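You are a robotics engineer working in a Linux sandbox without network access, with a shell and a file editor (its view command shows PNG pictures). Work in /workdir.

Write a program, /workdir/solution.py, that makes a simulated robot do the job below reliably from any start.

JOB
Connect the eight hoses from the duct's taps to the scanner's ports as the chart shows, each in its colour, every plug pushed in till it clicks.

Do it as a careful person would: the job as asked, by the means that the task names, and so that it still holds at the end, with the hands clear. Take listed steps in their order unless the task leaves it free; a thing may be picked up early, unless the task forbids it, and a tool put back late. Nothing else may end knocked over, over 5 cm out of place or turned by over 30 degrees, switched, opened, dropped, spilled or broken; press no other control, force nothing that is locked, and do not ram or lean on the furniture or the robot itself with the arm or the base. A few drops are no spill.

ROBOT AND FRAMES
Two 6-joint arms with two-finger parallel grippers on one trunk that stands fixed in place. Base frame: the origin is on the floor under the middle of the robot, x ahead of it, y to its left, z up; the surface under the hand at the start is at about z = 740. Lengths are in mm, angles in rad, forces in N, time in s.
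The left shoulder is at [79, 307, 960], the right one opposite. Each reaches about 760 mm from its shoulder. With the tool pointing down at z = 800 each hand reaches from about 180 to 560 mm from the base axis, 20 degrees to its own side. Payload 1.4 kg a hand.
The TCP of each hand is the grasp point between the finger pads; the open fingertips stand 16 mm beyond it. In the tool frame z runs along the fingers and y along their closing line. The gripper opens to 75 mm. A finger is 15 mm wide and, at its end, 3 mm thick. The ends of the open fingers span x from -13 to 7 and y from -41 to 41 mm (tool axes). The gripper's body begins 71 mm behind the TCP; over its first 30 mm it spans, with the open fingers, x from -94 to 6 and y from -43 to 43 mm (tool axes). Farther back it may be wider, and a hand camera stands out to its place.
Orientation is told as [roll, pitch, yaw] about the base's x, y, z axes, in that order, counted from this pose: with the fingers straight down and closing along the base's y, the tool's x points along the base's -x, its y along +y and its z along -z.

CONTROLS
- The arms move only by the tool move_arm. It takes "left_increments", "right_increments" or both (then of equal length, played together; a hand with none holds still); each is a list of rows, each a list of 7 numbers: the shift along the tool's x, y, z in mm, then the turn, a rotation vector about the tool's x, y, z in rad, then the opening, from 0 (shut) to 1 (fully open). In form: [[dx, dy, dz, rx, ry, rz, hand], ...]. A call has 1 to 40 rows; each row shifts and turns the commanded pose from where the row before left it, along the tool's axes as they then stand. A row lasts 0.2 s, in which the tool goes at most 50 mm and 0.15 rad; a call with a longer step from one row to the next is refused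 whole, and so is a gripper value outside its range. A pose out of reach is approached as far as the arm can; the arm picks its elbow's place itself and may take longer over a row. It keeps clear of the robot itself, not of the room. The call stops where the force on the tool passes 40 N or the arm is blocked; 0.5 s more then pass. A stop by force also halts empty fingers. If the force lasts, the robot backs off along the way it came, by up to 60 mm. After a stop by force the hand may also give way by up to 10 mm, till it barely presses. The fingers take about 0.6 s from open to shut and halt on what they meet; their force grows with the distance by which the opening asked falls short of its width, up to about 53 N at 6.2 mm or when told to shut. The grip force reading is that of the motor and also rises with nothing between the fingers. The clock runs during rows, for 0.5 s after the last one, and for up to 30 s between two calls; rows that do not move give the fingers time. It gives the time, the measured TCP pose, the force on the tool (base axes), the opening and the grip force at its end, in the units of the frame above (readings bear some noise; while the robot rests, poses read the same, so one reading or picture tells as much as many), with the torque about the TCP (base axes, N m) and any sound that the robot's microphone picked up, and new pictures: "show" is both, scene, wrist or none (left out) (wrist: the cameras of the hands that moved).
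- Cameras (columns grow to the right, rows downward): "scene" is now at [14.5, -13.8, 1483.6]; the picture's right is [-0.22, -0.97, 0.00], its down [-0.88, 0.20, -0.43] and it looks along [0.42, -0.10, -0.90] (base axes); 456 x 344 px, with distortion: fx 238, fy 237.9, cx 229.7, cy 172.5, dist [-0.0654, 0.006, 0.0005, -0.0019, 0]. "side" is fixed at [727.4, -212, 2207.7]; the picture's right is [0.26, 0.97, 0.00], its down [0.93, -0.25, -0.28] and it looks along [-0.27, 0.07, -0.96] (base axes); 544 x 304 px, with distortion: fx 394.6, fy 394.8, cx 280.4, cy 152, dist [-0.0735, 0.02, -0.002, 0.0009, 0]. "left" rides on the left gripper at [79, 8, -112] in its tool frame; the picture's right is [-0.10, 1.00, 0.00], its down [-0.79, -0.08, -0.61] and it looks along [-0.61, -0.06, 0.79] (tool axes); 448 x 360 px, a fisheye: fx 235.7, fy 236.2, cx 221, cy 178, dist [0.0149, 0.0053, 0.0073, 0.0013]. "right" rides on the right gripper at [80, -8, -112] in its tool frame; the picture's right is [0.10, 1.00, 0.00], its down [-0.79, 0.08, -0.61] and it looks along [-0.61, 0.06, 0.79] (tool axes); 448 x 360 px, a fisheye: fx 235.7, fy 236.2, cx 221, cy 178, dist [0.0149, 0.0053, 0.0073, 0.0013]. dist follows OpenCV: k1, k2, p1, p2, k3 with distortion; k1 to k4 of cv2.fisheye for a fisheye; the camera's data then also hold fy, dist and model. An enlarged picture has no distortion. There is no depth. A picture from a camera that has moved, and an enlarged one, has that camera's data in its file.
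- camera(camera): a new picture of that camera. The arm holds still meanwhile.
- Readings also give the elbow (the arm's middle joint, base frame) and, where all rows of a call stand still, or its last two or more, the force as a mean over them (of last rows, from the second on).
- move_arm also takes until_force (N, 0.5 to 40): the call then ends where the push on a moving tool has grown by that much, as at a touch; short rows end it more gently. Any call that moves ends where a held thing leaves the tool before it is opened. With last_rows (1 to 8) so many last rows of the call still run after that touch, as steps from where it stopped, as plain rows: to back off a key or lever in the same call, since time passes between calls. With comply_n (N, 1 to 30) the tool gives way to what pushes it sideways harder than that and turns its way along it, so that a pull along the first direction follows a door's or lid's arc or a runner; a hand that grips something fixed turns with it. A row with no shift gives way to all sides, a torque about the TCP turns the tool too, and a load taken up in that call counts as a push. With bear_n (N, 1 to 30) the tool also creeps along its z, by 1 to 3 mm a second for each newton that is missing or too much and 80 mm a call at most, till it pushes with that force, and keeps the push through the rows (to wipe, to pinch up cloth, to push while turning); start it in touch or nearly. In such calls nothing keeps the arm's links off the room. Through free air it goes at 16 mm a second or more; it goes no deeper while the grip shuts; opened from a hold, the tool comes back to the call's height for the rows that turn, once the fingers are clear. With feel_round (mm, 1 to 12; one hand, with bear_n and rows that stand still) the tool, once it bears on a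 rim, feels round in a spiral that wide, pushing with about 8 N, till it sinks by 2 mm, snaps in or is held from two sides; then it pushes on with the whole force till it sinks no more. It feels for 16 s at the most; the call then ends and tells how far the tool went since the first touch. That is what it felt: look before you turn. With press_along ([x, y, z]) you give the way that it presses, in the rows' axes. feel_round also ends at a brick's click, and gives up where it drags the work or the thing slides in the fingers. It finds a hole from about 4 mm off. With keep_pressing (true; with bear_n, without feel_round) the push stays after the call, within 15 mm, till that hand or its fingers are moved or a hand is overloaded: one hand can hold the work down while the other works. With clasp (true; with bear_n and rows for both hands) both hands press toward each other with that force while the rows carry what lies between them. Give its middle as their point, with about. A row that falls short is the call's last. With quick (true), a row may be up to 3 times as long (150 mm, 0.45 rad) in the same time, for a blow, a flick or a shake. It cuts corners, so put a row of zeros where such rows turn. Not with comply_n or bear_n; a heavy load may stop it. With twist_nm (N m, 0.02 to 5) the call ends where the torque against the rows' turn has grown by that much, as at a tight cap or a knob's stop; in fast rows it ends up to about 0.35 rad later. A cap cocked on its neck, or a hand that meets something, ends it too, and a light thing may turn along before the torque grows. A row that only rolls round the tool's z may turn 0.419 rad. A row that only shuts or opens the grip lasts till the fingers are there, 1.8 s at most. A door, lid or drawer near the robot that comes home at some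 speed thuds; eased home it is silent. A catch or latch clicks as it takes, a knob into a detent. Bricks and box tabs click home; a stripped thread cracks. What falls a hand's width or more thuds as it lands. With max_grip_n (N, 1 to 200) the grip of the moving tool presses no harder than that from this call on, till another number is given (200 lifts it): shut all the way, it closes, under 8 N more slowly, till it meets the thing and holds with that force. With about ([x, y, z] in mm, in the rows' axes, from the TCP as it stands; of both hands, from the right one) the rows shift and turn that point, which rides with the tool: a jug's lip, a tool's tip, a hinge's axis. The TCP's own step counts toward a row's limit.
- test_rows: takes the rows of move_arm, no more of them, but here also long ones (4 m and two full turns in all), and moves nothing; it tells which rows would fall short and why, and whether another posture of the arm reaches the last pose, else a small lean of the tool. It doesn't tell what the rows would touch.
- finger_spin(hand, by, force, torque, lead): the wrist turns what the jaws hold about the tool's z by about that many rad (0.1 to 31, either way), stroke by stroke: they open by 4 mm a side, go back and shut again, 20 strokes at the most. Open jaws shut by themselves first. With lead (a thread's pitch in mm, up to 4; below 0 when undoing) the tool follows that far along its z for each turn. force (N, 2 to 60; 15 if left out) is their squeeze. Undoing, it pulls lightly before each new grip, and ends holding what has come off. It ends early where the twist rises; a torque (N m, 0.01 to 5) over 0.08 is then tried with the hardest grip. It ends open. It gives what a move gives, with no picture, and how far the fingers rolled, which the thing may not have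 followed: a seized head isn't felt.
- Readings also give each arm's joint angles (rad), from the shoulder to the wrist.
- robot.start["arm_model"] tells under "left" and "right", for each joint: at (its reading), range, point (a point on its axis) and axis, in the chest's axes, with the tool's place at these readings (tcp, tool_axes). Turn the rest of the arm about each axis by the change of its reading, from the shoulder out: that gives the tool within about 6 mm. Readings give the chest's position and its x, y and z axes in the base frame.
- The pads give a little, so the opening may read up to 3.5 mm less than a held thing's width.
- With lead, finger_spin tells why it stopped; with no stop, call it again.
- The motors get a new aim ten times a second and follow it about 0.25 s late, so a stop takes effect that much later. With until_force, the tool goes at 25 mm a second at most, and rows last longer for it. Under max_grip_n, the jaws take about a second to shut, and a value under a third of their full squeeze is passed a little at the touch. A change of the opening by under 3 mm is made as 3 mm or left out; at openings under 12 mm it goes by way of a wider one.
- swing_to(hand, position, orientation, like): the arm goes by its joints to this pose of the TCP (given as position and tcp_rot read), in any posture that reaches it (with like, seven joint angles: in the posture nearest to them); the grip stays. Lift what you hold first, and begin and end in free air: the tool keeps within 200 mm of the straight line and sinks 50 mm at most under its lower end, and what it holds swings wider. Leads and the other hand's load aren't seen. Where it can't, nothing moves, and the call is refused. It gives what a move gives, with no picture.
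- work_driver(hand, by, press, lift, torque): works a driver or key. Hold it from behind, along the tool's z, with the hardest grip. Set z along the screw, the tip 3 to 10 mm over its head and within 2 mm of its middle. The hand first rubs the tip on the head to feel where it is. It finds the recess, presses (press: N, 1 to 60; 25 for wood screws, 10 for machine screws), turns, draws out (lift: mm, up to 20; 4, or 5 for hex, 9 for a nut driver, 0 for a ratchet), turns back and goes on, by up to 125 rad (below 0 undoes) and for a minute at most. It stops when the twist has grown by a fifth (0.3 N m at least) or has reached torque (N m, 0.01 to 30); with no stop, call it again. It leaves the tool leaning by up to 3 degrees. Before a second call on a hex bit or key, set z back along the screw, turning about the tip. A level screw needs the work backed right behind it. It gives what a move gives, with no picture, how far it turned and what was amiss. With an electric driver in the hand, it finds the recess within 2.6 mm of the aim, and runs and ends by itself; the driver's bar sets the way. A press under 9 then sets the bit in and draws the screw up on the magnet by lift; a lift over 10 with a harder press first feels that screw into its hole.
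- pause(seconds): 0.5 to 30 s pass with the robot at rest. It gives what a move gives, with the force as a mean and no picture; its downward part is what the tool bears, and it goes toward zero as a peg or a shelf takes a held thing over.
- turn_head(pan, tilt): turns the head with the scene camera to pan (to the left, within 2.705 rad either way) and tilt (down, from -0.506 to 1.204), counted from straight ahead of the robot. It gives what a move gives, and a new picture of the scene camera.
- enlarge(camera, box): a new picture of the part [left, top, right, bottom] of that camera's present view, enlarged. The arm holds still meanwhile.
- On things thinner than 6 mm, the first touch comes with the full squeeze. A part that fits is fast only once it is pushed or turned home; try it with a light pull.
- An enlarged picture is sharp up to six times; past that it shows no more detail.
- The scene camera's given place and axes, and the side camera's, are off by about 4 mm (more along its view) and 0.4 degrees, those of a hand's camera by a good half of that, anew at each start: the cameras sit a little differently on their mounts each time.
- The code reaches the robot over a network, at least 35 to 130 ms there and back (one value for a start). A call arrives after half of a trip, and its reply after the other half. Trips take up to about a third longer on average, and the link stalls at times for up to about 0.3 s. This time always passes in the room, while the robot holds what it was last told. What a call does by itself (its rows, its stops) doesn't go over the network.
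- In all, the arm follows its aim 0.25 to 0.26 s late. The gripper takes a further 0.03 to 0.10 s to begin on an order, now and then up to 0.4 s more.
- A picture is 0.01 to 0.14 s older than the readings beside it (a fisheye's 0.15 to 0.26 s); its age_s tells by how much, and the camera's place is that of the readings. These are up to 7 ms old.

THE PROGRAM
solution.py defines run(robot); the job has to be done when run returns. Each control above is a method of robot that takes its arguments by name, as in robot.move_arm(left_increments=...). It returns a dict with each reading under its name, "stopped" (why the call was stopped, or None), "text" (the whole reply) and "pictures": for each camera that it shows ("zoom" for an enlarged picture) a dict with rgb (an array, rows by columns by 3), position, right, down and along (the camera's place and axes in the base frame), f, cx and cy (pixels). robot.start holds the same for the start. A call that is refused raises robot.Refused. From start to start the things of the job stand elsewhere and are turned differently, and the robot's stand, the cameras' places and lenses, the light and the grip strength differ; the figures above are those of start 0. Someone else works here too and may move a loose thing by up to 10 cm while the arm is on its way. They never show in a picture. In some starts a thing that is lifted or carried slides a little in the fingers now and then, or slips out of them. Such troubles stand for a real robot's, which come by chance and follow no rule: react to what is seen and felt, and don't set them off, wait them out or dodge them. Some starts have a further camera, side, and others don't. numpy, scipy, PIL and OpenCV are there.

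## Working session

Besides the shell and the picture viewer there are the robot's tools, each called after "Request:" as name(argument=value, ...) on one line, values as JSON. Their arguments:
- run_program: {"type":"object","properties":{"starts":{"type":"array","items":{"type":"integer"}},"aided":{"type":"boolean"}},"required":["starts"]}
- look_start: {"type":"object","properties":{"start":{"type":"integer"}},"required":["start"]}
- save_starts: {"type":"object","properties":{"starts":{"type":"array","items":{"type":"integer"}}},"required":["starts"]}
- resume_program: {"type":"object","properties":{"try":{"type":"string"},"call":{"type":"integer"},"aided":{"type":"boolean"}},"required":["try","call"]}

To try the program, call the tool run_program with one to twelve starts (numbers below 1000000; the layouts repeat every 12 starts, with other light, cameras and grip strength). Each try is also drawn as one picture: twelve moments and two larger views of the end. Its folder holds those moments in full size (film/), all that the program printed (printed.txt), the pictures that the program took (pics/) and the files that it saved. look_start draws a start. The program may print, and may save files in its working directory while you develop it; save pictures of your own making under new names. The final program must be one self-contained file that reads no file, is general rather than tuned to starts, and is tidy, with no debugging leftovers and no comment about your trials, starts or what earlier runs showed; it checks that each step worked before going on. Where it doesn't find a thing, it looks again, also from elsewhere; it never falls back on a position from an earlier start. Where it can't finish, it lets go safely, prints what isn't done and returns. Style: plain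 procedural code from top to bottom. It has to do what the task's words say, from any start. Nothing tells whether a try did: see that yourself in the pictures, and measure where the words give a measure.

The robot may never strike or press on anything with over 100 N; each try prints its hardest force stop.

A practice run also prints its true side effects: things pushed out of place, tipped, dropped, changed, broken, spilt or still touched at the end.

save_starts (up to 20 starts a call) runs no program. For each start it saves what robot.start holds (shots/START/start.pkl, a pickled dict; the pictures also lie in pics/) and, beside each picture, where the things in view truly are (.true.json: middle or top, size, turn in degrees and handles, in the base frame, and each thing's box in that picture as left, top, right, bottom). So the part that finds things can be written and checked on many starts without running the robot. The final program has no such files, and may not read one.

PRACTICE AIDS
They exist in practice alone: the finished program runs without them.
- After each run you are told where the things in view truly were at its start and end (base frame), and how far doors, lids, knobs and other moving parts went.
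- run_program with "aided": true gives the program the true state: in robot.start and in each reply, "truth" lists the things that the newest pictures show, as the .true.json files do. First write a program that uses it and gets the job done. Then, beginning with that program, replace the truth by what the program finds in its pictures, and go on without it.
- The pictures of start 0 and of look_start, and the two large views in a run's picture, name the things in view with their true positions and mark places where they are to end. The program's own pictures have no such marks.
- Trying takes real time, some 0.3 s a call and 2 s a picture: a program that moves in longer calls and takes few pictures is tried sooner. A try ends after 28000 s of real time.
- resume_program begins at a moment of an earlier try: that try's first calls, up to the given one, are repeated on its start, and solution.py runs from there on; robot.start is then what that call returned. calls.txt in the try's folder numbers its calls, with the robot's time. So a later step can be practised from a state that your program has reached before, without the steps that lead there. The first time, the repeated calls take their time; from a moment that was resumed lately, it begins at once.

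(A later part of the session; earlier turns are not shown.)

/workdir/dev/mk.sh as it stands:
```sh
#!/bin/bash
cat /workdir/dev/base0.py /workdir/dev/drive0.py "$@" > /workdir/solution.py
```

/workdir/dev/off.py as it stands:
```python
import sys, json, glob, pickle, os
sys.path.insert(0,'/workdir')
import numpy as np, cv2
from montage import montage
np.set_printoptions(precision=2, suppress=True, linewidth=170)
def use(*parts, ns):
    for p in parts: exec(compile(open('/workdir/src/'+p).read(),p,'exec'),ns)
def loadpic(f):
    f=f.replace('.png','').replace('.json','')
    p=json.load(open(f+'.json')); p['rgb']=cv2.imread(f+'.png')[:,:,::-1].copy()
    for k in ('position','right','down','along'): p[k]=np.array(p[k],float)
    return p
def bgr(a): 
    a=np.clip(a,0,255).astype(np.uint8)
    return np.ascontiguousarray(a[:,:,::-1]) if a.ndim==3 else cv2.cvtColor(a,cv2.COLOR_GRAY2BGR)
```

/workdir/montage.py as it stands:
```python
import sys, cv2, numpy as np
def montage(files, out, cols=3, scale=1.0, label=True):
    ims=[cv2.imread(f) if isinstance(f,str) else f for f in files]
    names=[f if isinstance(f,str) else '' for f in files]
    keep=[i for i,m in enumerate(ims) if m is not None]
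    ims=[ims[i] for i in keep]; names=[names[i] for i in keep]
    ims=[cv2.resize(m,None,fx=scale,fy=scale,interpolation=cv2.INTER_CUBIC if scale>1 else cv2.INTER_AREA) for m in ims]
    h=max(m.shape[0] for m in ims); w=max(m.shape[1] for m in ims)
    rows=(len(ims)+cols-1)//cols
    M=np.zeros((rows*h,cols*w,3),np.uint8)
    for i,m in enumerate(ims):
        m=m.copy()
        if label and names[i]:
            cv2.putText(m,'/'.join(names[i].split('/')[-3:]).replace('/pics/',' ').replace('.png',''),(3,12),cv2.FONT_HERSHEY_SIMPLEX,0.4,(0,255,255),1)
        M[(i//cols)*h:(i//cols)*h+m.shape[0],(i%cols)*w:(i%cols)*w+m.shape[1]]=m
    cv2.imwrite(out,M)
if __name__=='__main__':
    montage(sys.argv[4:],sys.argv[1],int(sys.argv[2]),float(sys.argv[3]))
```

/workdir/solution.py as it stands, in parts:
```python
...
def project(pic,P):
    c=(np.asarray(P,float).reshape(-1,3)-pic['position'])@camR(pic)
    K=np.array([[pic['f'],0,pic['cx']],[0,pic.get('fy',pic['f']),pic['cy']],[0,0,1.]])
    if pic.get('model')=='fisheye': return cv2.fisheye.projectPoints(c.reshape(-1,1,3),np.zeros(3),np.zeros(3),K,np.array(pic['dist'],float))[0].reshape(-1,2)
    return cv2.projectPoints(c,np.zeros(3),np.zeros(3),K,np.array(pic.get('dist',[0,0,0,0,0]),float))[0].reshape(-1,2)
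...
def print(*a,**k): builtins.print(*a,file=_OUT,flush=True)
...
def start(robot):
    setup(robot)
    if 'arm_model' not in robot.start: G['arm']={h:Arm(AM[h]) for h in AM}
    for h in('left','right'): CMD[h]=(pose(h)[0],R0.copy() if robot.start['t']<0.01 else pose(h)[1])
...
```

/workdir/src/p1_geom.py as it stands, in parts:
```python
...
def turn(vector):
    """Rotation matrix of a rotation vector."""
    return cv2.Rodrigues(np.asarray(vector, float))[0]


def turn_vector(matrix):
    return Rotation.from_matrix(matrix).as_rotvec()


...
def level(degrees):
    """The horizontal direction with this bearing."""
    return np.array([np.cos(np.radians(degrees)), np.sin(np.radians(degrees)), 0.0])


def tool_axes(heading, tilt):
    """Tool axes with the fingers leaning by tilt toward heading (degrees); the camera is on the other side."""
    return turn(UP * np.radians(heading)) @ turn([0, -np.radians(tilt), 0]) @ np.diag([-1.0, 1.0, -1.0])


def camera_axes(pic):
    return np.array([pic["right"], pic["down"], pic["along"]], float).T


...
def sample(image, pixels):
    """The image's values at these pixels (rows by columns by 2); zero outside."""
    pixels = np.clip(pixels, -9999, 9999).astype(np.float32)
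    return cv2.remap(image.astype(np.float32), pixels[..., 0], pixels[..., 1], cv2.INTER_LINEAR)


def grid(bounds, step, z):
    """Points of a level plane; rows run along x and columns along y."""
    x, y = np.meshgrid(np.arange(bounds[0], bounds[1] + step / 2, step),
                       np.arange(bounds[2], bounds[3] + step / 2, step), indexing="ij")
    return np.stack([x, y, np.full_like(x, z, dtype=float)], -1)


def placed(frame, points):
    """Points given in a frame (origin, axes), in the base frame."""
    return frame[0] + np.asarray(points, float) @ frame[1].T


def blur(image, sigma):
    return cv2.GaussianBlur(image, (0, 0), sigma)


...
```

```bash
cd /workdir; cat > src/p2_motion.py <<'E'

# ---------------------------------------------------------------- the arms

# Joints, in this order: bearing, shoulder, elbow bend, wrist pitch, wrist yaw, roll.
LOW = np.array([-2.5, -1.53, 0.15, -1.53, -1.53, -2.05])
HIGH = np.array([2.5, 2.05, 2.81, 1.53, 1.53, 2.05])
UPPER_ARM, FOREARM, WRIST_LINK, WRIST_TO_TCP = 263.9, 252.1, 74.0, np.array([44.0, 0.0, 166.3])
STIFFNESS = np.array([80.0, 80.0, 80.0, 10.0, 10.0, 10.0])          # N m per rad
FRICTION = np.array([0.0045, 0.009, 0.008, 0.010, 0.006, 0.006])    # lead at which a joint starts to move

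LINK = {}     # the robot and its newest readings
STATE = {}    # what the program has commanded and found out


class Trouble(Exception):
    """A step has failed."""


def call(control, **arguments):
    reply = getattr(LINK["robot"], control)(**arguments)
    dev_call(control, arguments, reply)  # DEV
    if "left_position" in reply:
        LINK["readings"] = reply
    return reply


def reading(hand, name):
    return LINK["readings"][f"{hand}_{name}"]


def pose(hand):
    """The measured place and axes of the tool."""
    axes = Rotation.from_euler("xyz", reading(hand, "tcp_rot")).as_matrix() @ np.diag([-1.0, 1.0, -1.0])
    return np.array(reading(hand, "position"), float), axes


def arm_base(hand):
    return np.array([60.0, 300.0 * SIDE[hand], 960.0])


def arm_pose(hand, q):
    """The tool's place and axes at these joint angles."""
    ahead = level(np.degrees(q[0]))
    pitch = q[1] + q[2] + q[3] + 0.24
    upper, fore, link, normal = (np.sin(a) * ahead + np.cos(a) * UP
                                 for a in (q[1], q[1] + q[2], pitch, pitch - np.pi / 2))
    z = np.cos(q[4]) * link + np.sin(q[4]) * np.array([-ahead[1], ahead[0], 0.0])
    x = -turn(-z * q[5]) @ normal
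    axes = np.column_stack([x, np.cross(z, x), z])
    wrist = arm_base(hand) + 20 * ahead + UPPER_ARM * upper + FOREARM * fore + WRIST_LINK * link
    return wrist + axes @ WRIST_TO_TCP, axes


def arm_joints(hand, position, axes):
    """The joint angles for a tool pose; out of reach, the elbow comes out straight."""
    wrist = position - axes @ WRIST_TO_TCP - arm_base(hand)
    bearing = np.arctan2(wrist[1], wrist[0])
    ahead = level(np.degrees(bearing))
    z = axes[:, 2]
    pitch = np.arctan2(z @ ahead, z[2]) % (2 * np.pi)
    out, high = wrist @ ahead - 20 - WRIST_LINK * np.sin(pitch), wrist[2] - WRIST_LINK * np.cos(pitch)
    bend = np.arccos(np.clip((out**2 + high**2 - UPPER_ARM**2 - FOREARM**2) / (2 * UPPER_ARM * FOREARM), -1, 1))
    shoulder = np.arctan2(out, high) - np.arctan2(FOREARM * np.sin(bend), UPPER_ARM + FOREARM * np.cos(bend))
    normal = np.sin(pitch) * UP - np.cos(pitch) * ahead
    yaw = np.arcsin(np.clip(z[1] * ahead[0] - z[0] * ahead[1], -1, 1))
    roll = np.arctan2(-normal @ axes[:, 1], -normal @ axes[:, 0])
    return np.array([bearing, shoulder, bend, pitch - shoulder - bend - 0.24, yaw, roll])


def joints(hand):
    return arm_joints(hand, *pose(hand))


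def slack(hand, position, axes):
    """How far the nearest joint is from its limit in this pose; below zero it is out of reach."""
    q = arm_joints(hand, position, axes)
    return min((q - LOW).min(), (HIGH - q).min())


def jacobian(hand, q, point):
    """How a point that rides with the tool moves, in mm per rad of each joint (3 by 6)."""
    position, axes = arm_pose(hand, q)
    local = axes.T @ (point - position)
    return np.column_stack([(placed(arm_pose(hand, q + d), local) - point) / 1e-4 for d in np.eye(6) * 1e-4])


def play(aims, **options):
    """Leads the commanded joints of one or both hands through lists of aims, one row each if they are near."""
    poses = {hand: [arm_pose(hand, STATE["aim"][hand])] for hand in aims}
    for k in range(len(next(iter(aims.values())))):
        before = {hand: aims[hand][k - 1] if k else STATE["aim"][hand] for hand in aims}
        parts = 1
        for hand in aims:
            (p0, r0), (p1, r1) = poses[hand][-1], arm_pose(hand, aims[hand][k])
            size = max(np.linalg.norm(p1 - p0) / 42, np.linalg.norm(turn_vector(r0.T @ r1)) / 0.13)
            parts = max(parts, int(np.ceil(size)))
        for hand in aims:
            poses[hand] += [arm_pose(hand, q) for q in np.linspace(before[hand], aims[hand][k], parts + 1)[1:]]
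    rows = {hand: [[*map(float, r0.T @ (p1 - p0)), *map(float, turn_vector(r0.T @ r1)), STATE["opening"][hand]]
                   for (p0, r0), (p1, r1) in zip(poses[hand], poses[hand][1:])] for hand in aims}
    for first in range(0, len(next(iter(rows.values()))), 40):
        reply = call("move_arm", **{f"{hand}_increments": rows[hand][first:first + 40] for hand in aims}, **options)
        if reply["stopped"]:
            break
    for hand in aims:
        STATE["aim"][hand] = joints(hand) if reply["stopped"] else aims[hand][-1]
    return reply


def move(goals, speed=170.0, **options):
    """Moves hands straight to their goals (place, axes), each joint's command leading by its friction and sag."""
    starts = {hand: pose(hand) for hand in goals}
    turns = {hand: turn_vector(starts[hand][1].T @ goals[hand][1]) for hand in goals}
    length = max(max(np.linalg.norm(goals[hand][0] - starts[hand][0]), 300 * np.linalg.norm(turns[hand]))
                 for hand in goals)
    shares = np.linspace(0, 1, int(length / (0.2 * speed)) + 2)
    aims, begins, ways = {}, {}, {}
    for hand, (position, axes) in starts.items():
        path = np.array([arm_joints(hand, position + s * (goals[hand][0] - position), axes @ turn(s * turns[hand]))
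                         for s in shares])
        if (path[1:] < LOW).any() or (path[1:] > HIGH).any() or abs(np.diff(path, axis=0)).max() > 0.5:
            path = np.linspace(path[0], np.clip(path[-1], LOW + 0.03, HIGH - 0.03), len(shares))
        way = np.clip(np.diff(path, axis=0) / 0.001, -1, 1)
        aims[hand] = np.clip(path[1:] + STATE["sag"][hand] + way * FRICTION, LOW, HIGH)
        begins[hand], ways[hand] = path[0], way[-1]
    reply = play(aims, **options)
    for hand in goals:
        if not reply["stopped"]:
            note_sag(hand, begins[hand], ways[hand])
        dev_move(hand, goals[hand])  # DEV
    return reply


def note_sag(hand, before, way):
    """Learns from a move by how much the joints rest off their command, friction aside."""
    q = joints(hand)
    lag = STATE["aim"][hand] - q
    sag = STATE["sag"][hand]
    moved = (abs(q - before) > 0.003) & (abs(way) == 1)
    sag = np.where(moved, sag + 0.7 * (lag - way * FRICTION - sag), np.clip(sag, lag - FRICTION, lag + FRICTION))
    STATE["sag"][hand] = np.clip(sag, -0.06, 0.06)


def settle(hand, position, axes, tolerance=1.5, tries=3):
    """Moves to a pose and corrects what the soft joints leave."""
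    for _ in range(tries):
        move({hand: (position, axes)}, speed=100)
        if np.linalg.norm(pose(hand)[0] - position) < tolerance:
            break


def grip(hand, opening):
    """Sets the fingers' opening (mm) and returns the width that they come to."""
    STATE["opening"][hand] = opening / 75
    play({hand: [STATE["aim"][hand]]})
    return reading(hand, "grip_width")


def park(*hands):
    """Takes hands up and out to their sides, out of the head camera's view."""
    lifts = {hand: (pose(hand)[0] + UP * (985 - pose(hand)[0][2]), pose(hand)[1])
             for hand in hands if pose(hand)[0][2] < 950}
    if lifts:
        move(lifts)
    move({hand: (np.array([250.0, 500.0 * SIDE[hand], 1020.0]), tool_axes(25 * SIDE[hand], 15)) for hand in hands})


# ---------------------------------------------------------------- taking pictures

def turn_head(pan, tilt):
    STATE["head"] = call("turn_head", pan=float(pan), tilt=float(tilt))["pictures"]["scene"]
    return STATE["head"]


def hand_camera(hand):
    """The hand camera's data where the hand now is, without a picture."""
    position, axes = pose(hand)
    lens, place, mount = STATE["mount"][hand]
    right, down, along = (axes @ mount).T
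    return {**lens, "position": position + axes @ place, "right": right, "down": down, "along": along}


def close_up(camera, points, least=76):
    """An enlarged picture that holds these points and is at least so many pixels of the plain one wide."""
    view = STATE["head"] if camera == "scene" else hand_camera(camera)
    full = np.array(view["rgb"].shape[1::-1], float)
    shape = full / full[0] if camera == "scene" else np.ones(2)
    pixels = np.clip(project(view, np.reshape(points, (-1, 3))), 0, full)
    size = shape * min(max(least, *(np.ptp(pixels, axis=0) / shape)), (full / shape).min())
    corner = np.clip((pixels.min(0) + pixels.max(0) - size) / 2, 0, full - size)
    return call("enlarge", camera=camera, box=[int(v) for v in (*corner, *(corner + size))])["pictures"]["zoom"]


def begin(robot):
    LINK.update(robot=robot, readings=robot.start)
    STATE.update(aim={}, sag={}, opening={}, mount={}, held={})
    for hand in SIDE:
        position, axes = pose(hand)
        pic = robot.start["pictures"][hand]
        STATE["aim"][hand] = joints(hand)
        STATE["sag"][hand] = np.zeros(6)
        STATE["opening"][hand] = 1.0
        STATE["mount"][hand] = (pic, axes.T @ (pic["position"] - position), axes.T @ camera_axes(pic))

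E
cat > src/p3_rig.py <<'E'

# ---------------------------------------------------------------- the rig and the chart

def tint(rgb, colour):
    """How strongly each pixel has a hose colour, whatever its brightness: 0 for grey, about 0.6 for a plug."""
    r, g, b = np.moveaxis(rgb.astype(np.float32), -1, 0)
    if colour == "red":
        return (r - g - abs(g - b)) / (r + g + 20)
    return (np.minimum(b - r, 2.5 * (b - g))) / (b + r + 20)


def whiteness(rgb):
    return rgb.min(axis=2).astype(np.float32)


def spot_rig(pic):
    """The rig's frame in a plain head picture: a red and a blue block behind a dark box. None if it isn't there."""
    layers = [(np.clip(tint(pic["rgb"], colour) / 0.4, 0, 1), colour) for colour in ("red", "blue")]
    layers.append((np.clip(1.6 - 1.6 * pic["rgb"].max(axis=2) / np.percentile(pic["rgb"].max(axis=2), 70), 0, 1),
                   "scanner"))
    best = (0.0, None)
    for yaw in range(-21, 22, 3):
        axes = turn(UP * np.radians(yaw))
        origins = placed((UP * TABLE, axes), grid((120, 620, -440, 440), 4, 0))
        score = 1.0
        for layer, plate in layers:
            names, (x0, x1, y0, y1) = PLATES[plate]
            middle = axes @ [(x0 + x1) / 2, (y0 + y1) / 2, HOLES[names[0]][2]]
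            top = sample(layer, project(pic, origins + middle))
            size = np.array([y1 - y0, x1 - x0]) // 4
            inner, outer = cv2.blur(top, tuple(size)), cv2.blur(top, tuple(size + 12))
            rim = (outer * np.prod(size + 12) - inner * np.prod(size)) / (np.prod(size + 12) - np.prod(size))
            score = score * np.maximum(inner - rim, 0)
        if score.max() > best[0]:
            best = (score.max(), (origins.reshape(-1, 3)[score.argmax()], axes))
    log("rig score", best[0], best[1] and best[1][0])  # DEV
    return best[1] if best[0] > 0.02 else None


def corners(bounds, z, margin=0.0):
    return np.array([[x, y, z] for x in (bounds[0] - margin, bounds[1] + margin)
                     for y in (bounds[2] - margin, bounds[3] + margin)])

E
cat > src/dev.py <<'E'
import pickle, time, base64, zlib
np.set_printoptions(precision=2, suppress=True, linewidth=200)
_OUT = open("out.txt", "w"); _LOG = []; _N = [0]
def log(*a):
    print('%4d %6.1f' % (_N[0], LINK["readings"]["t"]), *[round(float(x), 3) if isinstance(x, (float, np.floating)) else x for x in a], file=_OUT, flush=True)
def dev_call(c, kw, r):
    _N[0] += 1
    extra = [l for l in r['text'].split('\n') if not l.startswith(('t:', 'left_', 'right_', 'chest', 'head', 'left joints', 'right joints', 'stops so far'))]
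    if c not in ('enlarge', 'camera', 'turn_head') and extra: log('  !!', c, str(extra)[:260])
    if 'truth' in r: LINK['truth'] = r['truth']
def dev_move(h, goal):
    p, R = pose(h); e = p - goal[0]
    if VERBOSE or np.linalg.norm(e) > 9: log('  move', h[0], np.round(goal[0]), 'err', e.round(1), np.degrees(turn_vector(R @ goal[1].T)).round(1), 'sag', np.round(1000 * STATE['sag'][h]).astype(int), 'F', reading(h, 'force'))
def dev_keep(name, *data):
    pickle.dump(data, open('%s_%04d.pkl' % (name, _N[0]), 'wb'))
def dev_image(name, im):
    cv2.imwrite('%04d_%s.jpg' % (_N[0], name), np.ascontiguousarray(np.clip(im, 0, 255).astype(np.uint8)[..., ::-1]))
def dev_checkpoint():
    open('state_%04d.bin' % _N[0], 'wb').write(zlib.compress(pickle.dumps(STATE))); log('checkpoint')
def dev_restore(robot):
    if RESUME is None: return False
    LINK.update(robot=robot, readings=robot.start); STATE.update(pickle.loads(zlib.decompress(base64.b64decode(RESUME[1])))); _N[0] = RESUME[0]
    return True
def true_plugs():
    out = []
    for t in LINK.get('truth', []):
        if 'plug' in t['name']:
            a, b = np.radians(t['yaw'] + 90), np.radians(t['tilt']); d = np.array([np.cos(a) * np.sin(b), np.sin(a) * np.sin(b), -np.cos(b)])
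            out.append((np.array(t['centre'], float) - 2.75 * d, d))
    return out
VERBOSE = False
RESUME = None
E
cat > dev/build.py <<'E'
"""build.py [-final] [-v] [-r RUN CALL] last_part.py"""
import sys, glob, base64, re
a=sys.argv[1:]; final='-final' in a
parts=sorted(glob.glob('/workdir/src/p[0-9]_*.py'))
extra=[x for x in a if x.endswith('.py')]
src='\n'.join(open(p).read().rstrip('\n')+'\n' for p in parts)
if final:
    src='\n'.join(l for l in src.split('\n') if not l.rstrip().endswith('# DEV'))
    src=re.sub(r'\n{4,}','\n\n\n',src)
else:
    src+='\n'+open('/workdir/src/dev.py').read()
    if '-v' in a: src+='VERBOSE = True\n'
    if '-r' in a:
        i=a.index('-r'); b=open('/workdir/runs/%s/state_%04d.bin'%(a[i+1],int(a[i+2])),'rb').read()
        src+='RESUME = (%d, %r)\n'%(int(a[i+2]),base64.b64encode(b))
    for e in extra: src+='\n'+open(e).read()
compile(src,'solution.py','exec')
open('/workdir/solution.py','w').write(src); print(len(src.split('\n')),'lines')
E
cat >> dev/off.py <<'E'
def useall(ns):
    for p in sorted(glob.glob('/workdir/src/p[0-9]_*.py')): exec(compile(open(p).read(),p,'exec'),ns)
    ns['log']=lambda *a: print('   ',*[round(float(x),3) if isinstance(x,(float,np.floating)) else x for x in a]) if ns.get('SAY',True) else None
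    for n in ('dev_call','dev_move','dev_keep','dev_image','dev_checkpoint'): ns[n]=lambda *a: None
E
cat > dev/t12.py <<'E'
from off import *
useall(globals())
rng=np.random.default_rng(0)
for i in range(200):
    q=rng.uniform([-1,0,.3,-1.2,-1.2,-2],[1,1,2.2,1.2,1.2,2]); 
    e=abs(arm_joints('left',*arm_pose('left',q))-q).max()
    if e>1e-6: print(q,arm_joints('left',*arm_pose('left',q)))
print(arm_pose('left',np.array([.362,.113,1.616-.24,1.4076,1.579-np.pi/2,-.3595])))
rig=np.load('rig.npy')
for i,s in enumerate(range(12,24)):
    f=spot_rig(loadpic(f'/workdir/runs/006_start{s}/pics/002_scene')); print(f[0][:2]-rig[i],np.degrees(turn_vector(f[1]))[2])
E
cd dev; python3 t12.py | head -40
```

```text
[ 0.27  0.27  0.38 -1.16  0.75  1.65] [0.27 0.27 0.38 5.12 0.75 1.65]
[ 0.9   0.03  0.43 -1.13  0.4  -1.12] [ 0.9   0.03  0.43  5.15  0.4  -1.12]
[-0.9   0.27  0.43 -1.1   0.13 -1.26] [-0.9   0.27  0.43  5.18  0.13 -1.26]
(array([ 298.14,  408.19, 1002.44]), array([[-1.  , -0.  ,  0.  ],
       [-0.  ,  1.  ,  0.01],
       [-0.  ,  0.01, -1.  ]]))
    rig score 0.166 [ 380. -140.  740.]
[7.04 2.9 ] 0.0
    rig score 0.157 [ 396. -156.  740.]
[3.7  3.55] 0.0
    rig score 0.215 [ 296. -112.  740.]
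[4.84 3.35] 0.0
    rig score 0.207 [392. -96. 740.]
[4.81 1.51] 0.0
    rig score 0.192 [388. -48. 740.]
[4.23 2.17] 0.0
    rig score 0.203 [ 348. -148.  740.]
[5.23 2.45] 0.0
    rig score 0.183 [388.  60. 740.]
[6.97 2.6 ] 0.0
    rig score 0.179 [ 344. -100.  740.]
[ 6.71 -0.11] 0.0
    rig score 0.249 [288. -44. 740.]
[4.96 0.96] 0.0
    rig score 0.133 [388.   4. 740.]
[4.72 1.48] 0.0
    rig score 0.115 [ 388. -100.  740.]
[6.37 2.74] 0.0
    rig score 0.215 [444.   4. 740.]
[4.86 1.88] 0.0
```

```bash
cd /workdir; cat > dev/e9.py <<'E'
def run(robot):
    begin(robot)
    park('left','right')
    pic=turn_head(0,0.95); rig=spot_rig(pic)
    for b,z in (((-41,16,0,171),40),((-41,16,-171,0),40),((141,178,39,191),108),((141,178,-191,-39),108)):
        close_up('scene',placed(rig,corners(b,z,15)))
    close_up('scene',placed(rig,[[280,-230,80],[280,230,80],[440,-230,360],[440,230,360]]))
    for s in (1,-1):
        for xb in ((-130,130),(100,360)):
            close_up('scene',placed(rig,corners((*xb,*sorted((s*180,s*500))),8)))
    move({h:(placed(rig,[40,SIDE[h]*330,150]),tool_axes(SIDE[h]*60,-30)) for h in SIDE})
    for w in (75,30,0):
        for h in SIDE:
            grip(h,w)
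            close_up(h,placed(pose(h),[[-5,-w/2-12,16],[-5,w/2+12,16]]))
    h='left'
    p=np.array([350,300,950.]); R=tool_axes(-20,50)
    call('swing_to',hand=h,position=p.tolist(),orientation=Rotation.from_matrix(R@np.diag([-1.,1,-1])).as_euler('xyz').tolist())
    STATE['aim'][h]=arm_joints(h,p,R); log('lag',np.round(1000*(STATE['aim'][h]-joints(h))))
    for d in ([0,0,20],[0,0,-20],[0,15,0],[0,-15,0],[10,0,0],[-10,0,0],[0,0,3],[0,0,-3]):
        p=p+d; move({h:(p,R)})
    for x in (250,280,310):
        for hd in (0,30,45):
            p0,R0=pose('right'); p=np.array([x,-100,795.]); R=tool_axes(hd,55); p0,R0=arm_pose('right',STATE['aim']['right'])
            r=call('test_rows',right_increments=[[*map(float,R0.T@(p-p0)),*map(float,turn_vector(R0.T@R)),0.2]]); log(x,hd)
E
python3 dev/build.py -v dev/e9.py
```

```text
428 lines
```

Request:
run_program(starts=[24,25,26,27,28,29,30,31,32,33,34,35], aided=true)

```text
start 24: the program ran to its end; ended at 21 s after 42 calls; force stops 1, the hardest at 40 N; side effects: none; picture: runs/013_start24/film.png
truly, at the start (base frame, mm): red test hose middle [361.0, 207.0, 744.0]; red hose plug middle [313.0, 116.0, 747.0], turned 165.0 degrees; red hose plug middle [354.0, 104.0, 747.0], turned 164.0 degrees; red test hose middle [519.0, 147.0, 744.0]; red hose plug middle [442.0, 79.0, 747.0], turned 143.0 degrees; red hose plug middle [476.0, 54.0, 747.0], turned 143.0 degrees; red test hose middle [452.0, 288.0, 744.0]; red hose plug middle [477.0, 189.0, 747.0], turned -153.0 degrees; red hose plug middle [516.0, 208.0, 747.0], turned -153.0 degrees; red test hose middle [552.0, 238.0, 745.0]; red hose plug middle [591.0, 142.0, 747.0], turned -147.0 degrees; red hose plug middle [630.0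, 171.0, 747.0], turned -143.0 degrees; blue test hose middle [347.0, -593.0, 744.0]; blue hose plug middle [300.0, -502.0, 747.0], turned 16.0 degrees; blue hose plug middle [340.0, -490.0, 747.0], turned 16.0 degrees; blue test hose middle [416.0, -480.0, 744.0]
truly, at the end (base frame, mm): red test hose middle [361.0, 207.0, 744.0]; red hose plug middle [313.0, 116.0, 747.0], turned 165.0 degrees; red hose plug middle [354.0, 104.0, 747.0], turned 164.0 degrees; red test hose middle [519.0, 147.0, 744.0]; red hose plug middle [442.0, 79.0, 747.0], turned 143.0 degrees; red hose plug middle [476.0, 54.0, 747.0], turned 143.0 degrees; red test hose middle [452.0, 288.0, 744.0]; red hose plug middle [477.0, 189.0, 747.0], turned -153.0 degrees; red hose plug middle [516.0, 208.0, 747.0], turned -153.0 degrees; red test hose middle [552.0, 238.0, 745.0]; red hose plug middle [591.0, 142.0, 747.0], turned -147.0 degrees; red hose plug middle [630.0, 171.0, 747.0], turned -143.0 degrees; blue test hose middle [347.0, -593.0, 744.0]; blue hose plug middle [300.0, -502.0, 747.0], turned 16.0 degrees; blue hose plug middle [340.0, -490.0, 747.0], turned 16.0 degrees; blue test hose middle [416.0, -480.0, 744.0]

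start 25: the program ran to its end; ended at 23 s after 42 calls; force stops 0; side effects: none; picture: runs/013_start25/film.png
truly, at the start (base frame, mm): red test hose middle [323.0, 267.0, 744.0]; red hose plug middle [306.0, 166.0, 747.0], turned -178.0 degrees; red hose plug middle [348.0, 167.0, 747.0], turned -178.0 degrees; red test hose middle [431.0, 150.0, 748.0]; red hose plug middle [451.0, 53.0, 747.0], turned -163.0 degrees; red hose plug middle [492.0, 65.0, 747.0], turned -163.0 degrees; red test hose middle [465.0, 238.0, 744.0]; red hose plug middle [420.0, 146.0, 747.0], turned 166.0 degrees; red hose plug middle [461.0, 136.0, 747.0], turned 166.0 degrees; red test hose middle [696.0, 234.0, 744.0]; red hose plug middle [644.0, 145.0, 747.0], turned 161.0 degrees; red hose plug middle [683.0, 132.0, 747.0], turned 161.0 degrees; blue test hose middle [315.0, -522.0, 746.0]; blue hose plug middle [296.0, -422.0, 747.0], turned 0.0 degrees; blue hose plug middle [329.0, -421.0, 747.0], turned 3.0 degrees; blue test hose middle [366.0, -503.0, 744.0]
truly, at the end (base frame, mm): red test hose middle [323.0, 267.0, 744.0]; red hose plug middle [306.0, 166.0, 747.0], turned -178.0 degrees; red hose plug middle [348.0, 167.0, 747.0], turned -178.0 degrees; red test hose middle [431.0, 150.0, 748.0]; red hose plug middle [451.0, 53.0, 747.0], turned -163.0 degrees; red hose plug middle [492.0, 65.0, 747.0], turned -163.0 degrees; red test hose middle [465.0, 238.0, 744.0]; red hose plug middle [420.0, 146.0, 747.0], turned 166.0 degrees; red hose plug middle [461.0, 136.0, 747.0], turned 166.0 degrees; red test hose middle [696.0, 234.0, 744.0]; red hose plug middle [644.0, 145.0, 747.0], turned 161.0 degrees; red hose plug middle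 [683.0, 132.0, 747.0], turned 161.0 degrees; blue test hose middle [315.0, -522.0, 746.0]; blue hose plug middle [296.0, -422.0, 747.0], turned 0.0 degrees; blue hose plug middle [329.0, -421.0, 747.0], turned 3.0 degrees; blue test hose middle [366.0, -503.0, 744.0]

start 26: the program ran to its end; ended at 21 s after 42 calls; force stops 0; side effects: none; picture: runs/013_start26/film.png
truly, at the start (base frame, mm): red test hose middle [264.0, 233.0, 744.0]; red hose plug middle [202.0, 151.0, 747.0], turned 155.0 degrees; red hose plug middle [240.0, 133.0, 747.0], turned 155.0 degrees; red test hose middle [360.0, 273.0, 744.0]; red hose plug middle [290.0, 198.0, 747.0], turned 149.0 degrees; red hose plug middle [326.0, 176.0, 747.0], turned 149.0 degrees; red test hose middle [427.0, 160.0, 744.0]; red hose plug middle [362.0, 84.0, 747.0], turned 145.0 degrees; red hose plug middle [396.0, 60.0, 747.0], turned 145.0 degrees; red test hose middle [513.0, 234.0, 744.0]; red hose plug middle [455.0, 149.0, 747.0], turned 157.0 degrees; red hose plug middle [494.0, 133.0, 747.0], turned 157.0 degrees; blue test hose middle [208.0, -518.0, 745.0]; blue hose plug middle [209.0, -422.0, 749.0], turned -176.0 degrees; blue hose plug middle [272.0, -443.0, 752.0], turned 134.0 degrees; blue test hose middle [294.0, -470.0, 744.0]
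truly, at the end (base frame, mm): red test hose middle [264.0, 233.0, 744.0]; red hose plug middle [202.0, 151.0, 747.0], turned 155.0 degrees; red hose plug middle [240.0, 133.0, 747.0], turned 155.0 degrees; red test hose middle [360.0, 273.0, 744.0]; red hose plug middle [290.0, 198.0, 747.0], turned 149.0 degrees; red hose plug middle [326.0, 176.0, 747.0], turned 149.0 degrees; red test hose middle [427.0, 160.0, 744.0]; red hose plug middle [362.0, 84.0, 747.0], turned 145.0 degrees; red hose plug middle [396.0, 60.0, 747.0], turned 145.0 degrees; red test hose middle [513.0, 234.0, 744.0]; red hose plug middle [455.0, 149.0, 747.0], turned 157.0 degrees; red hose plug middle [494.0, 133.0, 747.0], turned 157.0 degrees; blue test hose middle [208.0, -518.0, 745.0]; blue hose plug middle [209.0, -422.0, 749.0], turned -176.0 degrees; blue hose plug middle [272.0, -443.0, 752.0], turned 134.0 degrees; blue test hose middle [294.0, -470.0, 744.0]

start 27: the program ran to its end; ended at 25 s after 42 calls; force stops 0; side effects: none; picture: runs/013_start27/film.png
truly, at the start (base frame, mm): red test hose middle [278.0, 264.0, 744.0]; red hose plug middle [293.0, 163.0, 747.0], turned -159.0 degrees; red hose plug middle [332.0, 177.0, 747.0], turned -160.0 degrees; red test hose middle [415.0, 199.0, 744.0]; red hose plug middle [451.0, 103.0, 747.0], turned -147.0 degrees; red hose plug middle [486.0, 125.0, 747.0], turned -147.0 degrees; red test hose middle [495.0, 337.0, 744.0]; red hose plug middle [464.0, 240.0, 747.0], turned 175.0 degrees; red hose plug middle [506.0, 234.0, 747.0], turned 175.0 degrees; red test hose middle [563.0, 312.0, 744.0]; red hose plug middle [563.0, 211.0, 747.0], turned -169.0 degrees; red hose plug middle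 [593.0, 215.0, 747.0], turned -174.0 degrees; blue test hose middle [344.0, -445.0, 744.0]; blue hose plug middle [299.0, -353.0, 747.0], turned 14.0 degrees; blue hose plug middle [340.0, -343.0, 747.0], turned 14.0 degrees; blue test hose middle [460.0, -414.0, 744.0]
truly, at the end (base frame, mm): red test hose middle [278.0, 264.0, 744.0]; red hose plug middle [293.0, 163.0, 747.0], turned -159.0 degrees; red hose plug middle [332.0, 177.0, 747.0], turned -160.0 degrees; red test hose middle [415.0, 199.0, 744.0]; red hose plug middle [451.0, 103.0, 747.0], turned -147.0 degrees; red hose plug middle [486.0, 125.0, 747.0], turned -147.0 degrees; red test hose middle [495.0, 337.0, 744.0]; red hose plug middle [464.0, 240.0, 747.0], turned 175.0 degrees; red hose plug middle [506.0, 234.0, 747.0], turned 175.0 degrees; red test hose middle [563.0, 312.0, 744.0]; red hose plug middle [563.0, 211.0, 747.0], turned -169.0 degrees; red hose plug middle [593.0, 215.0, 747.0], turned -174.0 degrees; blue test hose middle [344.0, -445.0, 744.0]; blue hose plug middle [299.0, -353.0, 747.0], turned 14.0 degrees; blue hose plug middle [340.0, -343.0, 747.0], turned 14.0 degrees; blue test hose middle [460.0, -414.0, 744.0]

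start 28: the program ran to its end; ended at 23 s after 42 calls; force stops 0; side effects: none; picture: runs/013_start28/film.png
truly, at the start (base frame, mm): red test hose middle [457.0, 271.0, 745.0]; red hose plug middle [406.0, 182.0, 747.0], turned 162.0 degrees; red hose plug middle [446.0, 168.0, 747.0], turned 163.0 degrees; red test hose middle [298.0, 310.0, 744.0]; red hose plug middle [279.0, 209.0, 747.0], turned -179.0 degrees; red hose plug middle [321.0, 210.0, 747.0], turned -179.0 degrees; red test hose middle [499.0, 329.0, 744.0]; red hose plug middle [488.0, 227.0, 747.0], turned -174.0 degrees; red hose plug middle [532.0, 232.0, 747.0], turned -173.0 degrees; red test hose middle [646.0, 301.0, 744.0]; red hose plug middle [637.0, 199.0, 747.0], turned -173.0 degrees; red hose plug middle [679.0, 204.0, 747.0], turned -173.0 degrees; blue test hose middle [276.0, -393.0, 744.0]; blue hose plug middle [312.0, -297.0, 747.0], turned -32.0 degrees; blue hose plug middle [348.0, -319.0, 747.0], turned -32.0 degrees; blue test hose middle [389.0, -457.0, 744.0]
truly, at the end (base frame, mm): red test hose middle [457.0, 271.0, 745.0]; red hose plug middle [406.0, 182.0, 747.0], turned 162.0 degrees; red hose plug middle [446.0, 168.0, 747.0], turned 163.0 degrees; red test hose middle [298.0, 310.0, 744.0]; red hose plug middle [279.0, 209.0, 747.0], turned -179.0 degrees; red hose plug middle [321.0, 210.0, 747.0], turned -179.0 degrees; red test hose middle [499.0, 329.0, 744.0]; red hose plug middle [488.0, 227.0, 747.0], turned -174.0 degrees; red hose plug middle [532.0, 232.0, 747.0], turned -173.0 degrees; red test hose middle [646.0, 301.0, 744.0]; red hose plug middle [679.0, 204.0, 747.0], turned -173.0 degrees; blue test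 hose middle [276.0, -393.0, 744.0]; blue hose plug middle [312.0, -297.0, 747.0], turned -32.0 degrees; blue hose plug middle [348.0, -319.0, 747.0], turned -32.0 degrees; blue test hose middle [389.0, -457.0, 744.0]; blue hose plug middle [399.0, -355.0, 747.0], turned -17.0 degrees

start 29: the program ran to its end; ended at 25 s after 42 calls; force stops 0; side effects: none; picture: runs/013_start29/film.png
truly, at the start (base frame, mm): red test hose middle [294.0, 253.0, 744.0]; red hose plug middle [237.0, 167.0, 747.0], turned 158.0 degrees; red hose plug middle [276.0, 152.0, 747.0], turned 158.0 degrees; red test hose middle [404.0, 171.0, 744.0]; red hose plug middle [370.0, 86.0, 747.0], turned 152.0 degrees; red hose plug middle [407.0, 66.0, 747.0], turned 152.0 degrees; red test hose middle [427.0, 284.0, 744.0]; red hose plug middle [438.0, 182.0, 747.0], turned -162.0 degrees; red hose plug middle [478.0, 195.0, 747.0], turned -162.0 degrees; red test hose middle [598.0, 185.0, 744.0]; red hose plug middle [571.0, 85.0, 747.0], turned 177.0 degrees; red hose plug middle [613.0, 83.0, 747.0], turned 177.0 degrees; blue test hose middle [310.0, -503.0, 744.0]; blue hose plug middle [243.0, -428.0, 747.0], turned 34.0 degrees; blue hose plug middle [278.0, -404.0, 747.0], turned 34.0 degrees; blue test hose middle [408.0, -584.0, 744.0]
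truly, at the end (base frame, mm): red test hose middle [294.0, 253.0, 744.0]; red hose plug middle [237.0, 167.0, 747.0], turned 158.0 degrees; red hose plug middle [276.0, 152.0, 747.0], turned 158.0 degrees; red test hose middle [404.0, 171.0, 744.0]; red hose plug middle [370.0, 86.0, 747.0], turned 152.0 degrees; red hose plug middle [407.0, 66.0, 747.0], turned 152.0 degrees; red test hose middle [427.0, 284.0, 744.0]; red hose plug middle [438.0, 182.0, 747.0], turned -162.0 degrees; red hose plug middle [478.0, 195.0, 747.0], turned -162.0 degrees; red test hose middle [598.0, 185.0, 744.0]; red hose plug middle [571.0, 85.0, 747.0], turned 177.0 degrees; red hose plug middle [613.0, 83.0, 747.0], turned 177.0 degrees; blue test hose middle [310.0, -503.0, 744.0]; blue hose plug middle [243.0, -428.0, 747.0], turned 34.0 degrees; blue hose plug middle [278.0, -404.0, 747.0], turned 34.0 degrees; blue test hose middle [408.0, -584.0, 744.0]

start 30: the program ran to its end; ended at 23 s after 42 calls; force stops 0; side effects: none; picture: runs/013_start30/film.png
truly, at the start (base frame, mm): red test hose middle [303.0, 443.0, 744.0]; red hose plug middle [297.0, 340.0, 747.0], turned -171.0 degrees; red hose plug middle [339.0, 346.0, 747.0], turned -171.0 degrees; red test hose middle [426.0, 326.0, 744.0]; red hose plug middle [461.0, 230.0, 747.0], turned -148.0 degrees; red hose plug middle [497.0, 252.0, 747.0], turned -148.0 degrees; red test hose middle [488.0, 448.0, 744.0]; red hose plug middle [476.0, 346.0, 747.0], turned -175.0 degrees; red hose plug middle [517.0, 350.0, 747.0], turned -175.0 degrees; red test hose middle [574.0, 366.0, 744.0]; red hose plug middle [599.0, 266.0, 747.0], turned -154.0 degrees; red hose plug middle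 [637.0, 285.0, 747.0], turned -154.0 degrees; blue test hose middle [320.0, -392.0, 745.0]; blue hose plug middle [304.0, -290.0, 747.0], turned -2.0 degrees; blue hose plug middle [349.0, -293.0, 747.0], turned -4.0 degrees; blue test hose middle [367.0, -350.0, 744.0]
truly, at the end (base frame, mm): red test hose middle [303.0, 443.0, 744.0]; red hose plug middle [297.0, 340.0, 747.0], turned -171.0 degrees; red hose plug middle [339.0, 346.0, 747.0], turned -171.0 degrees; red test hose middle [426.0, 326.0, 744.0]; red hose plug middle [461.0, 230.0, 747.0], turned -148.0 degrees; red hose plug middle [497.0, 252.0, 747.0], turned -148.0 degrees; red test hose middle [488.0, 448.0, 744.0]; red hose plug middle [476.0, 346.0, 747.0], turned -175.0 degrees; red hose plug middle [517.0, 350.0, 747.0], turned -175.0 degrees; red test hose middle [574.0, 366.0, 744.0]; red hose plug middle [599.0, 266.0, 747.0], turned -154.0 degrees; red hose plug middle [637.0, 285.0, 747.0], turned -154.0 degrees; blue test hose middle [320.0, -392.0, 745.0]; blue hose plug middle [304.0, -290.0, 747.0], turned -2.0 degrees; blue hose plug middle [349.0, -293.0, 747.0], turned -4.0 degrees; blue test hose middle [367.0, -350.0, 744.0]

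start 31: the program ran to its end; ended at 26 s after 42 calls; force stops 0; side effects: none; picture: runs/013_start31/film.png
truly, at the start (base frame, mm): red test hose middle [260.0, 332.0, 744.0]; red hose plug middle [263.0, 229.0, 747.0], turned -167.0 degrees; red hose plug middle [303.0, 239.0, 747.0], turned -167.0 degrees; red test hose middle [375.0, 316.0, 744.0]; red hose plug middle [351.0, 216.0, 747.0], turned 178.0 degrees; red hose plug middle [393.0, 215.0, 747.0], turned 178.0 degrees; red test hose middle [454.0, 234.0, 744.0]; red hose plug middle [414.0, 139.0, 747.0], turned 169.0 degrees; red hose plug middle [456.0, 132.0, 747.0], turned 169.0 degrees; red test hose middle [515.0, 313.0, 744.0]; red hose plug middle [516.0, 210.0, 747.0], turned -167.0 degrees; red hose plug middle [557.0, 219.0, 747.0], turned -167.0 degrees; blue test hose middle [224.0, -438.0, 744.0]; blue hose plug middle [258.0, -342.0, 747.0], turned -31.0 degrees; blue hose plug middle [294.0, -363.0, 747.0], turned -31.0 degrees; blue test hose middle [377.0, -428.0, 744.0]
truly, at the end (base frame, mm): red test hose middle [260.0, 332.0, 744.0]; red hose plug middle [263.0, 229.0, 747.0], turned -167.0 degrees; red hose plug middle [303.0, 239.0, 747.0], turned -167.0 degrees; red test hose middle [375.0, 316.0, 744.0]; red hose plug middle [351.0, 216.0, 747.0], turned 178.0 degrees; red hose plug middle [393.0, 215.0, 747.0], turned 178.0 degrees; red test hose middle [454.0, 234.0, 744.0]; red hose plug middle [414.0, 139.0, 747.0], turned 169.0 degrees; red hose plug middle [456.0, 132.0, 747.0], turned 169.0 degrees; red test hose middle [515.0, 313.0, 744.0]; red hose plug middle [516.0, 210.0, 747.0], turned -167.0 degrees; red hose plug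 middle [557.0, 219.0, 747.0], turned -167.0 degrees; blue test hose middle [224.0, -438.0, 744.0]; blue hose plug middle [258.0, -342.0, 747.0], turned -31.0 degrees; blue hose plug middle [294.0, -363.0, 747.0], turned -31.0 degrees; blue test hose middle [377.0, -428.0, 744.0]

start 32: the program ran to its end; ended at 21 s after 42 calls; force stops 0; side effects: none; picture: runs/013_start32/film.png
truly, at the start (base frame, mm): red test hose middle [343.0, 268.0, 744.0]; red hose plug middle [354.0, 166.0, 747.0], turned -161.0 degrees; red hose plug middle [394.0, 180.0, 747.0], turned -162.0 degrees; red test hose middle [275.0, 331.0, 744.0]; red hose plug middle [233.0, 238.0, 747.0], turned 167.0 degrees; red hose plug middle [272.0, 227.0, 747.0], turned 169.0 degrees; red test hose middle [425.0, 356.0, 744.0]; red hose plug middle [390.0, 259.0, 747.0], turned 172.0 degrees; red hose plug middle [432.0, 253.0, 747.0], turned 172.0 degrees; red test hose middle [530.0, 309.0, 744.0]; red hose plug middle [538.0, 206.0, 747.0], turned -163.0 degrees; red hose plug middle [578.0, 218.0, 747.0], turned -163.0 degrees; blue test hose middle [189.0, -433.0, 744.0]; blue hose plug middle [189.0, -331.0, 747.0], turned -12.0 degrees; blue hose plug middle [230.0, -339.0, 747.0], turned -12.0 degrees; blue test hose middle [293.0, -434.0, 744.0]
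truly, at the end (base frame, mm): red test hose middle [343.0, 268.0, 744.0]; red hose plug middle [354.0, 166.0, 747.0], turned -161.0 degrees; red hose plug middle [394.0, 180.0, 747.0], turned -162.0 degrees; red test hose middle [275.0, 331.0, 744.0]; red hose plug middle [233.0, 238.0, 747.0], turned 167.0 degrees; red hose plug middle [272.0, 227.0, 747.0], turned 169.0 degrees; red test hose middle [425.0, 356.0, 744.0]; red hose plug middle [390.0, 259.0, 747.0], turned 172.0 degrees; red hose plug middle [432.0, 253.0, 747.0], turned 172.0 degrees; red test hose middle [530.0, 309.0, 744.0]; red hose plug middle [538.0, 206.0, 747.0], turned -163.0 degrees; red hose plug middle [578.0, 218.0, 747.0], turned -163.0 degrees; blue test hose middle [189.0, -433.0, 744.0]; blue hose plug middle [189.0, -331.0, 747.0], turned -12.0 degrees; blue hose plug middle [230.0, -339.0, 747.0], turned -12.0 degrees; blue test hose middle [293.0, -434.0, 744.0]

start 33: the program ran to its end; ended at 22 s after 42 calls; force stops 0; side effects: none; picture: runs/013_start33/film.png
truly, at the start (base frame, mm): red test hose middle [294.0, 406.0, 744.0]; red hose plug middle [300.0, 303.0, 747.0], turned -165.0 degrees; red hose plug middle [341.0, 314.0, 747.0], turned -165.0 degrees; red test hose middle [413.0, 427.0, 744.0]; red hose plug middle [401.0, 325.0, 747.0], turned -175.0 degrees; red hose plug middle [443.0, 329.0, 747.0], turned -175.0 degrees; red test hose middle [533.0, 333.0, 748.0]; red hose plug middle [467.0, 262.0, 748.0], turned -48.0 degrees; red hose plug middle [495.0, 241.0, 747.0], turned -18.0 degrees; red test hose middle [579.0, 315.0, 744.0]; red hose plug middle [622.0, 224.0, 747.0], turned -142.0 degrees; red hose plug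 middle [656.0, 244.0, 747.0], turned -143.0 degrees; blue test hose middle [373.0, -323.0, 744.0]; blue hose plug middle [308.0, -244.0, 747.0], turned 29.0 degrees; blue hose plug middle [344.0, -224.0, 747.0], turned 28.0 degrees; blue test hose middle [409.0, -424.0, 746.0]
truly, at the end (base frame, mm): red test hose middle [294.0, 406.0, 744.0]; red hose plug middle [300.0, 303.0, 747.0], turned -165.0 degrees; red hose plug middle [341.0, 314.0, 747.0], turned -165.0 degrees; red test hose middle [413.0, 427.0, 744.0]; red hose plug middle [401.0, 325.0, 747.0], turned -175.0 degrees; red hose plug middle [443.0, 329.0, 747.0], turned -175.0 degrees; red test hose middle [533.0, 333.0, 748.0]; red hose plug middle [467.0, 262.0, 748.0], turned -48.0 degrees; red hose plug middle [495.0, 241.0, 747.0], turned -18.0 degrees; red test hose middle [579.0, 315.0, 744.0]; red hose plug middle [622.0, 224.0, 747.0], turned -142.0 degrees; red hose plug middle [656.0, 244.0, 747.0], turned -143.0 degrees; blue test hose middle [373.0, -323.0, 744.0]; blue hose plug middle [308.0, -244.0, 747.0], turned 29.0 degrees; blue hose plug middle [344.0, -224.0, 747.0], turned 28.0 degrees; blue test hose middle [409.0, -424.0, 746.0]

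start 34: the program ran to its end; ended at 21 s after 42 calls; force stops 0; side effects: none; picture: runs/013_start34/film.png
truly, at the start (base frame, mm): red test hose middle [354.0, 208.0, 744.0]; red hose plug middle [292.0, 126.0, 747.0], turned 155.0 degrees; red hose plug middle [330.0, 108.0, 747.0], turned 155.0 degrees; red test hose middle [440.0, 205.0, 744.0]; red hose plug middle [451.0, 104.0, 747.0], turned -165.0 degrees; red hose plug middle [492.0, 115.0, 747.0], turned -165.0 degrees; red test hose middle [478.0, 297.0, 744.0]; red hose plug middle [473.0, 194.0, 747.0], turned -171.0 degrees; red hose plug middle [515.0, 201.0, 747.0], turned -171.0 degrees; red test hose middle [672.0, 297.0, 744.0]; red hose plug middle [620.0, 208.0, 747.0], turned 162.0 degrees; red hose plug middle [660.0, 195.0, 747.0], turned 162.0 degrees; blue test hose middle [324.0, -531.0, 745.0]; blue hose plug middle [305.0, -429.0, 747.0], turned 0.0 degrees; blue hose plug middle [354.0, -432.0, 747.0], turned -5.0 degrees; blue test hose middle [507.0, -394.0, 744.0]
truly, at the end (base frame, mm): red test hose middle [354.0, 208.0, 744.0]; red hose plug middle [292.0, 126.0, 747.0], turned 155.0 degrees; red hose plug middle [330.0, 108.0, 747.0], turned 155.0 degrees; red test hose middle [440.0, 205.0, 744.0]; red hose plug middle [451.0, 104.0, 747.0], turned -165.0 degrees; red hose plug middle [492.0, 115.0, 747.0], turned -165.0 degrees; red test hose middle [478.0, 297.0, 744.0]; red hose plug middle [473.0, 194.0, 747.0], turned -171.0 degrees; red hose plug middle [515.0, 201.0, 747.0], turned -171.0 degrees; red test hose middle [672.0, 297.0, 744.0]; red hose plug middle [620.0, 208.0, 747.0], turned 162.0 degrees; red hose plug middle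 [660.0, 195.0, 747.0], turned 162.0 degrees; blue test hose middle [324.0, -531.0, 745.0]; blue hose plug middle [305.0, -429.0, 747.0], turned 0.0 degrees; blue hose plug middle [354.0, -432.0, 747.0], turned -5.0 degrees; blue test hose middle [507.0, -394.0, 744.0]

start 35: the program ran to its end; ended at 22 s after 42 calls; force stops 0; side effects: none; picture: runs/013_start35/film.png
truly, at the start (base frame, mm): red test hose middle [380.0, 439.0, 744.0]; red hose plug middle [371.0, 337.0, 747.0], turned -173.0 degrees; red hose plug middle [412.0, 342.0, 747.0], turned -173.0 degrees; red test hose middle [461.0, 373.0, 745.0]; red hose plug middle [415.0, 280.0, 747.0], turned 167.0 degrees; red hose plug middle [463.0, 270.0, 747.0], turned 169.0 degrees; red test hose middle [549.0, 284.0, 749.0]; red hose plug middle [514.0, 185.0, 747.0], turned -172.0 degrees; red hose plug middle [556.0, 191.0, 747.0], turned -172.0 degrees; red test hose middle [516.0, 362.0, 745.0]; red hose plug middle [551.0, 265.0, 747.0], turned -147.0 degrees; red hose plug middle [591.0, 290.0, 747.0], turned -146.0 degrees; blue test hose middle [352.0, -345.0, 744.0]; blue hose plug middle [345.0, -243.0, 747.0], turned -8.0 degrees; blue hose plug middle [386.0, -248.0, 747.0], turned -8.0 degrees; blue test hose middle [446.0, -393.0, 744.0]
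truly, at the end (base frame, mm): red test hose middle [380.0, 439.0, 744.0]; red hose plug middle [371.0, 337.0, 747.0], turned -173.0 degrees; red hose plug middle [412.0, 342.0, 747.0], turned -173.0 degrees; red test hose middle [461.0, 373.0, 745.0]; red hose plug middle [415.0, 280.0, 747.0], turned 167.0 degrees; red hose plug middle [463.0, 270.0, 747.0], turned 169.0 degrees; red test hose middle [549.0, 284.0, 749.0]; red hose plug middle [514.0, 185.0, 747.0], turned -172.0 degrees; red hose plug middle [556.0, 191.0, 747.0], turned -172.0 degrees; red test hose middle [516.0, 362.0, 745.0]; red hose plug middle [551.0, 265.0, 747.0], turned -147.0 degrees; red hose plug middle [591.0, 290.0, 747.0], turned -146.0 degrees; blue test hose middle [352.0, -345.0, 744.0]; blue hose plug middle [345.0, -243.0, 747.0], turned -8.0 degrees; blue hose plug middle [386.0, -248.0, 747.0], turned -8.0 degrees; blue test hose middle [446.0, -393.0, 744.0]
```

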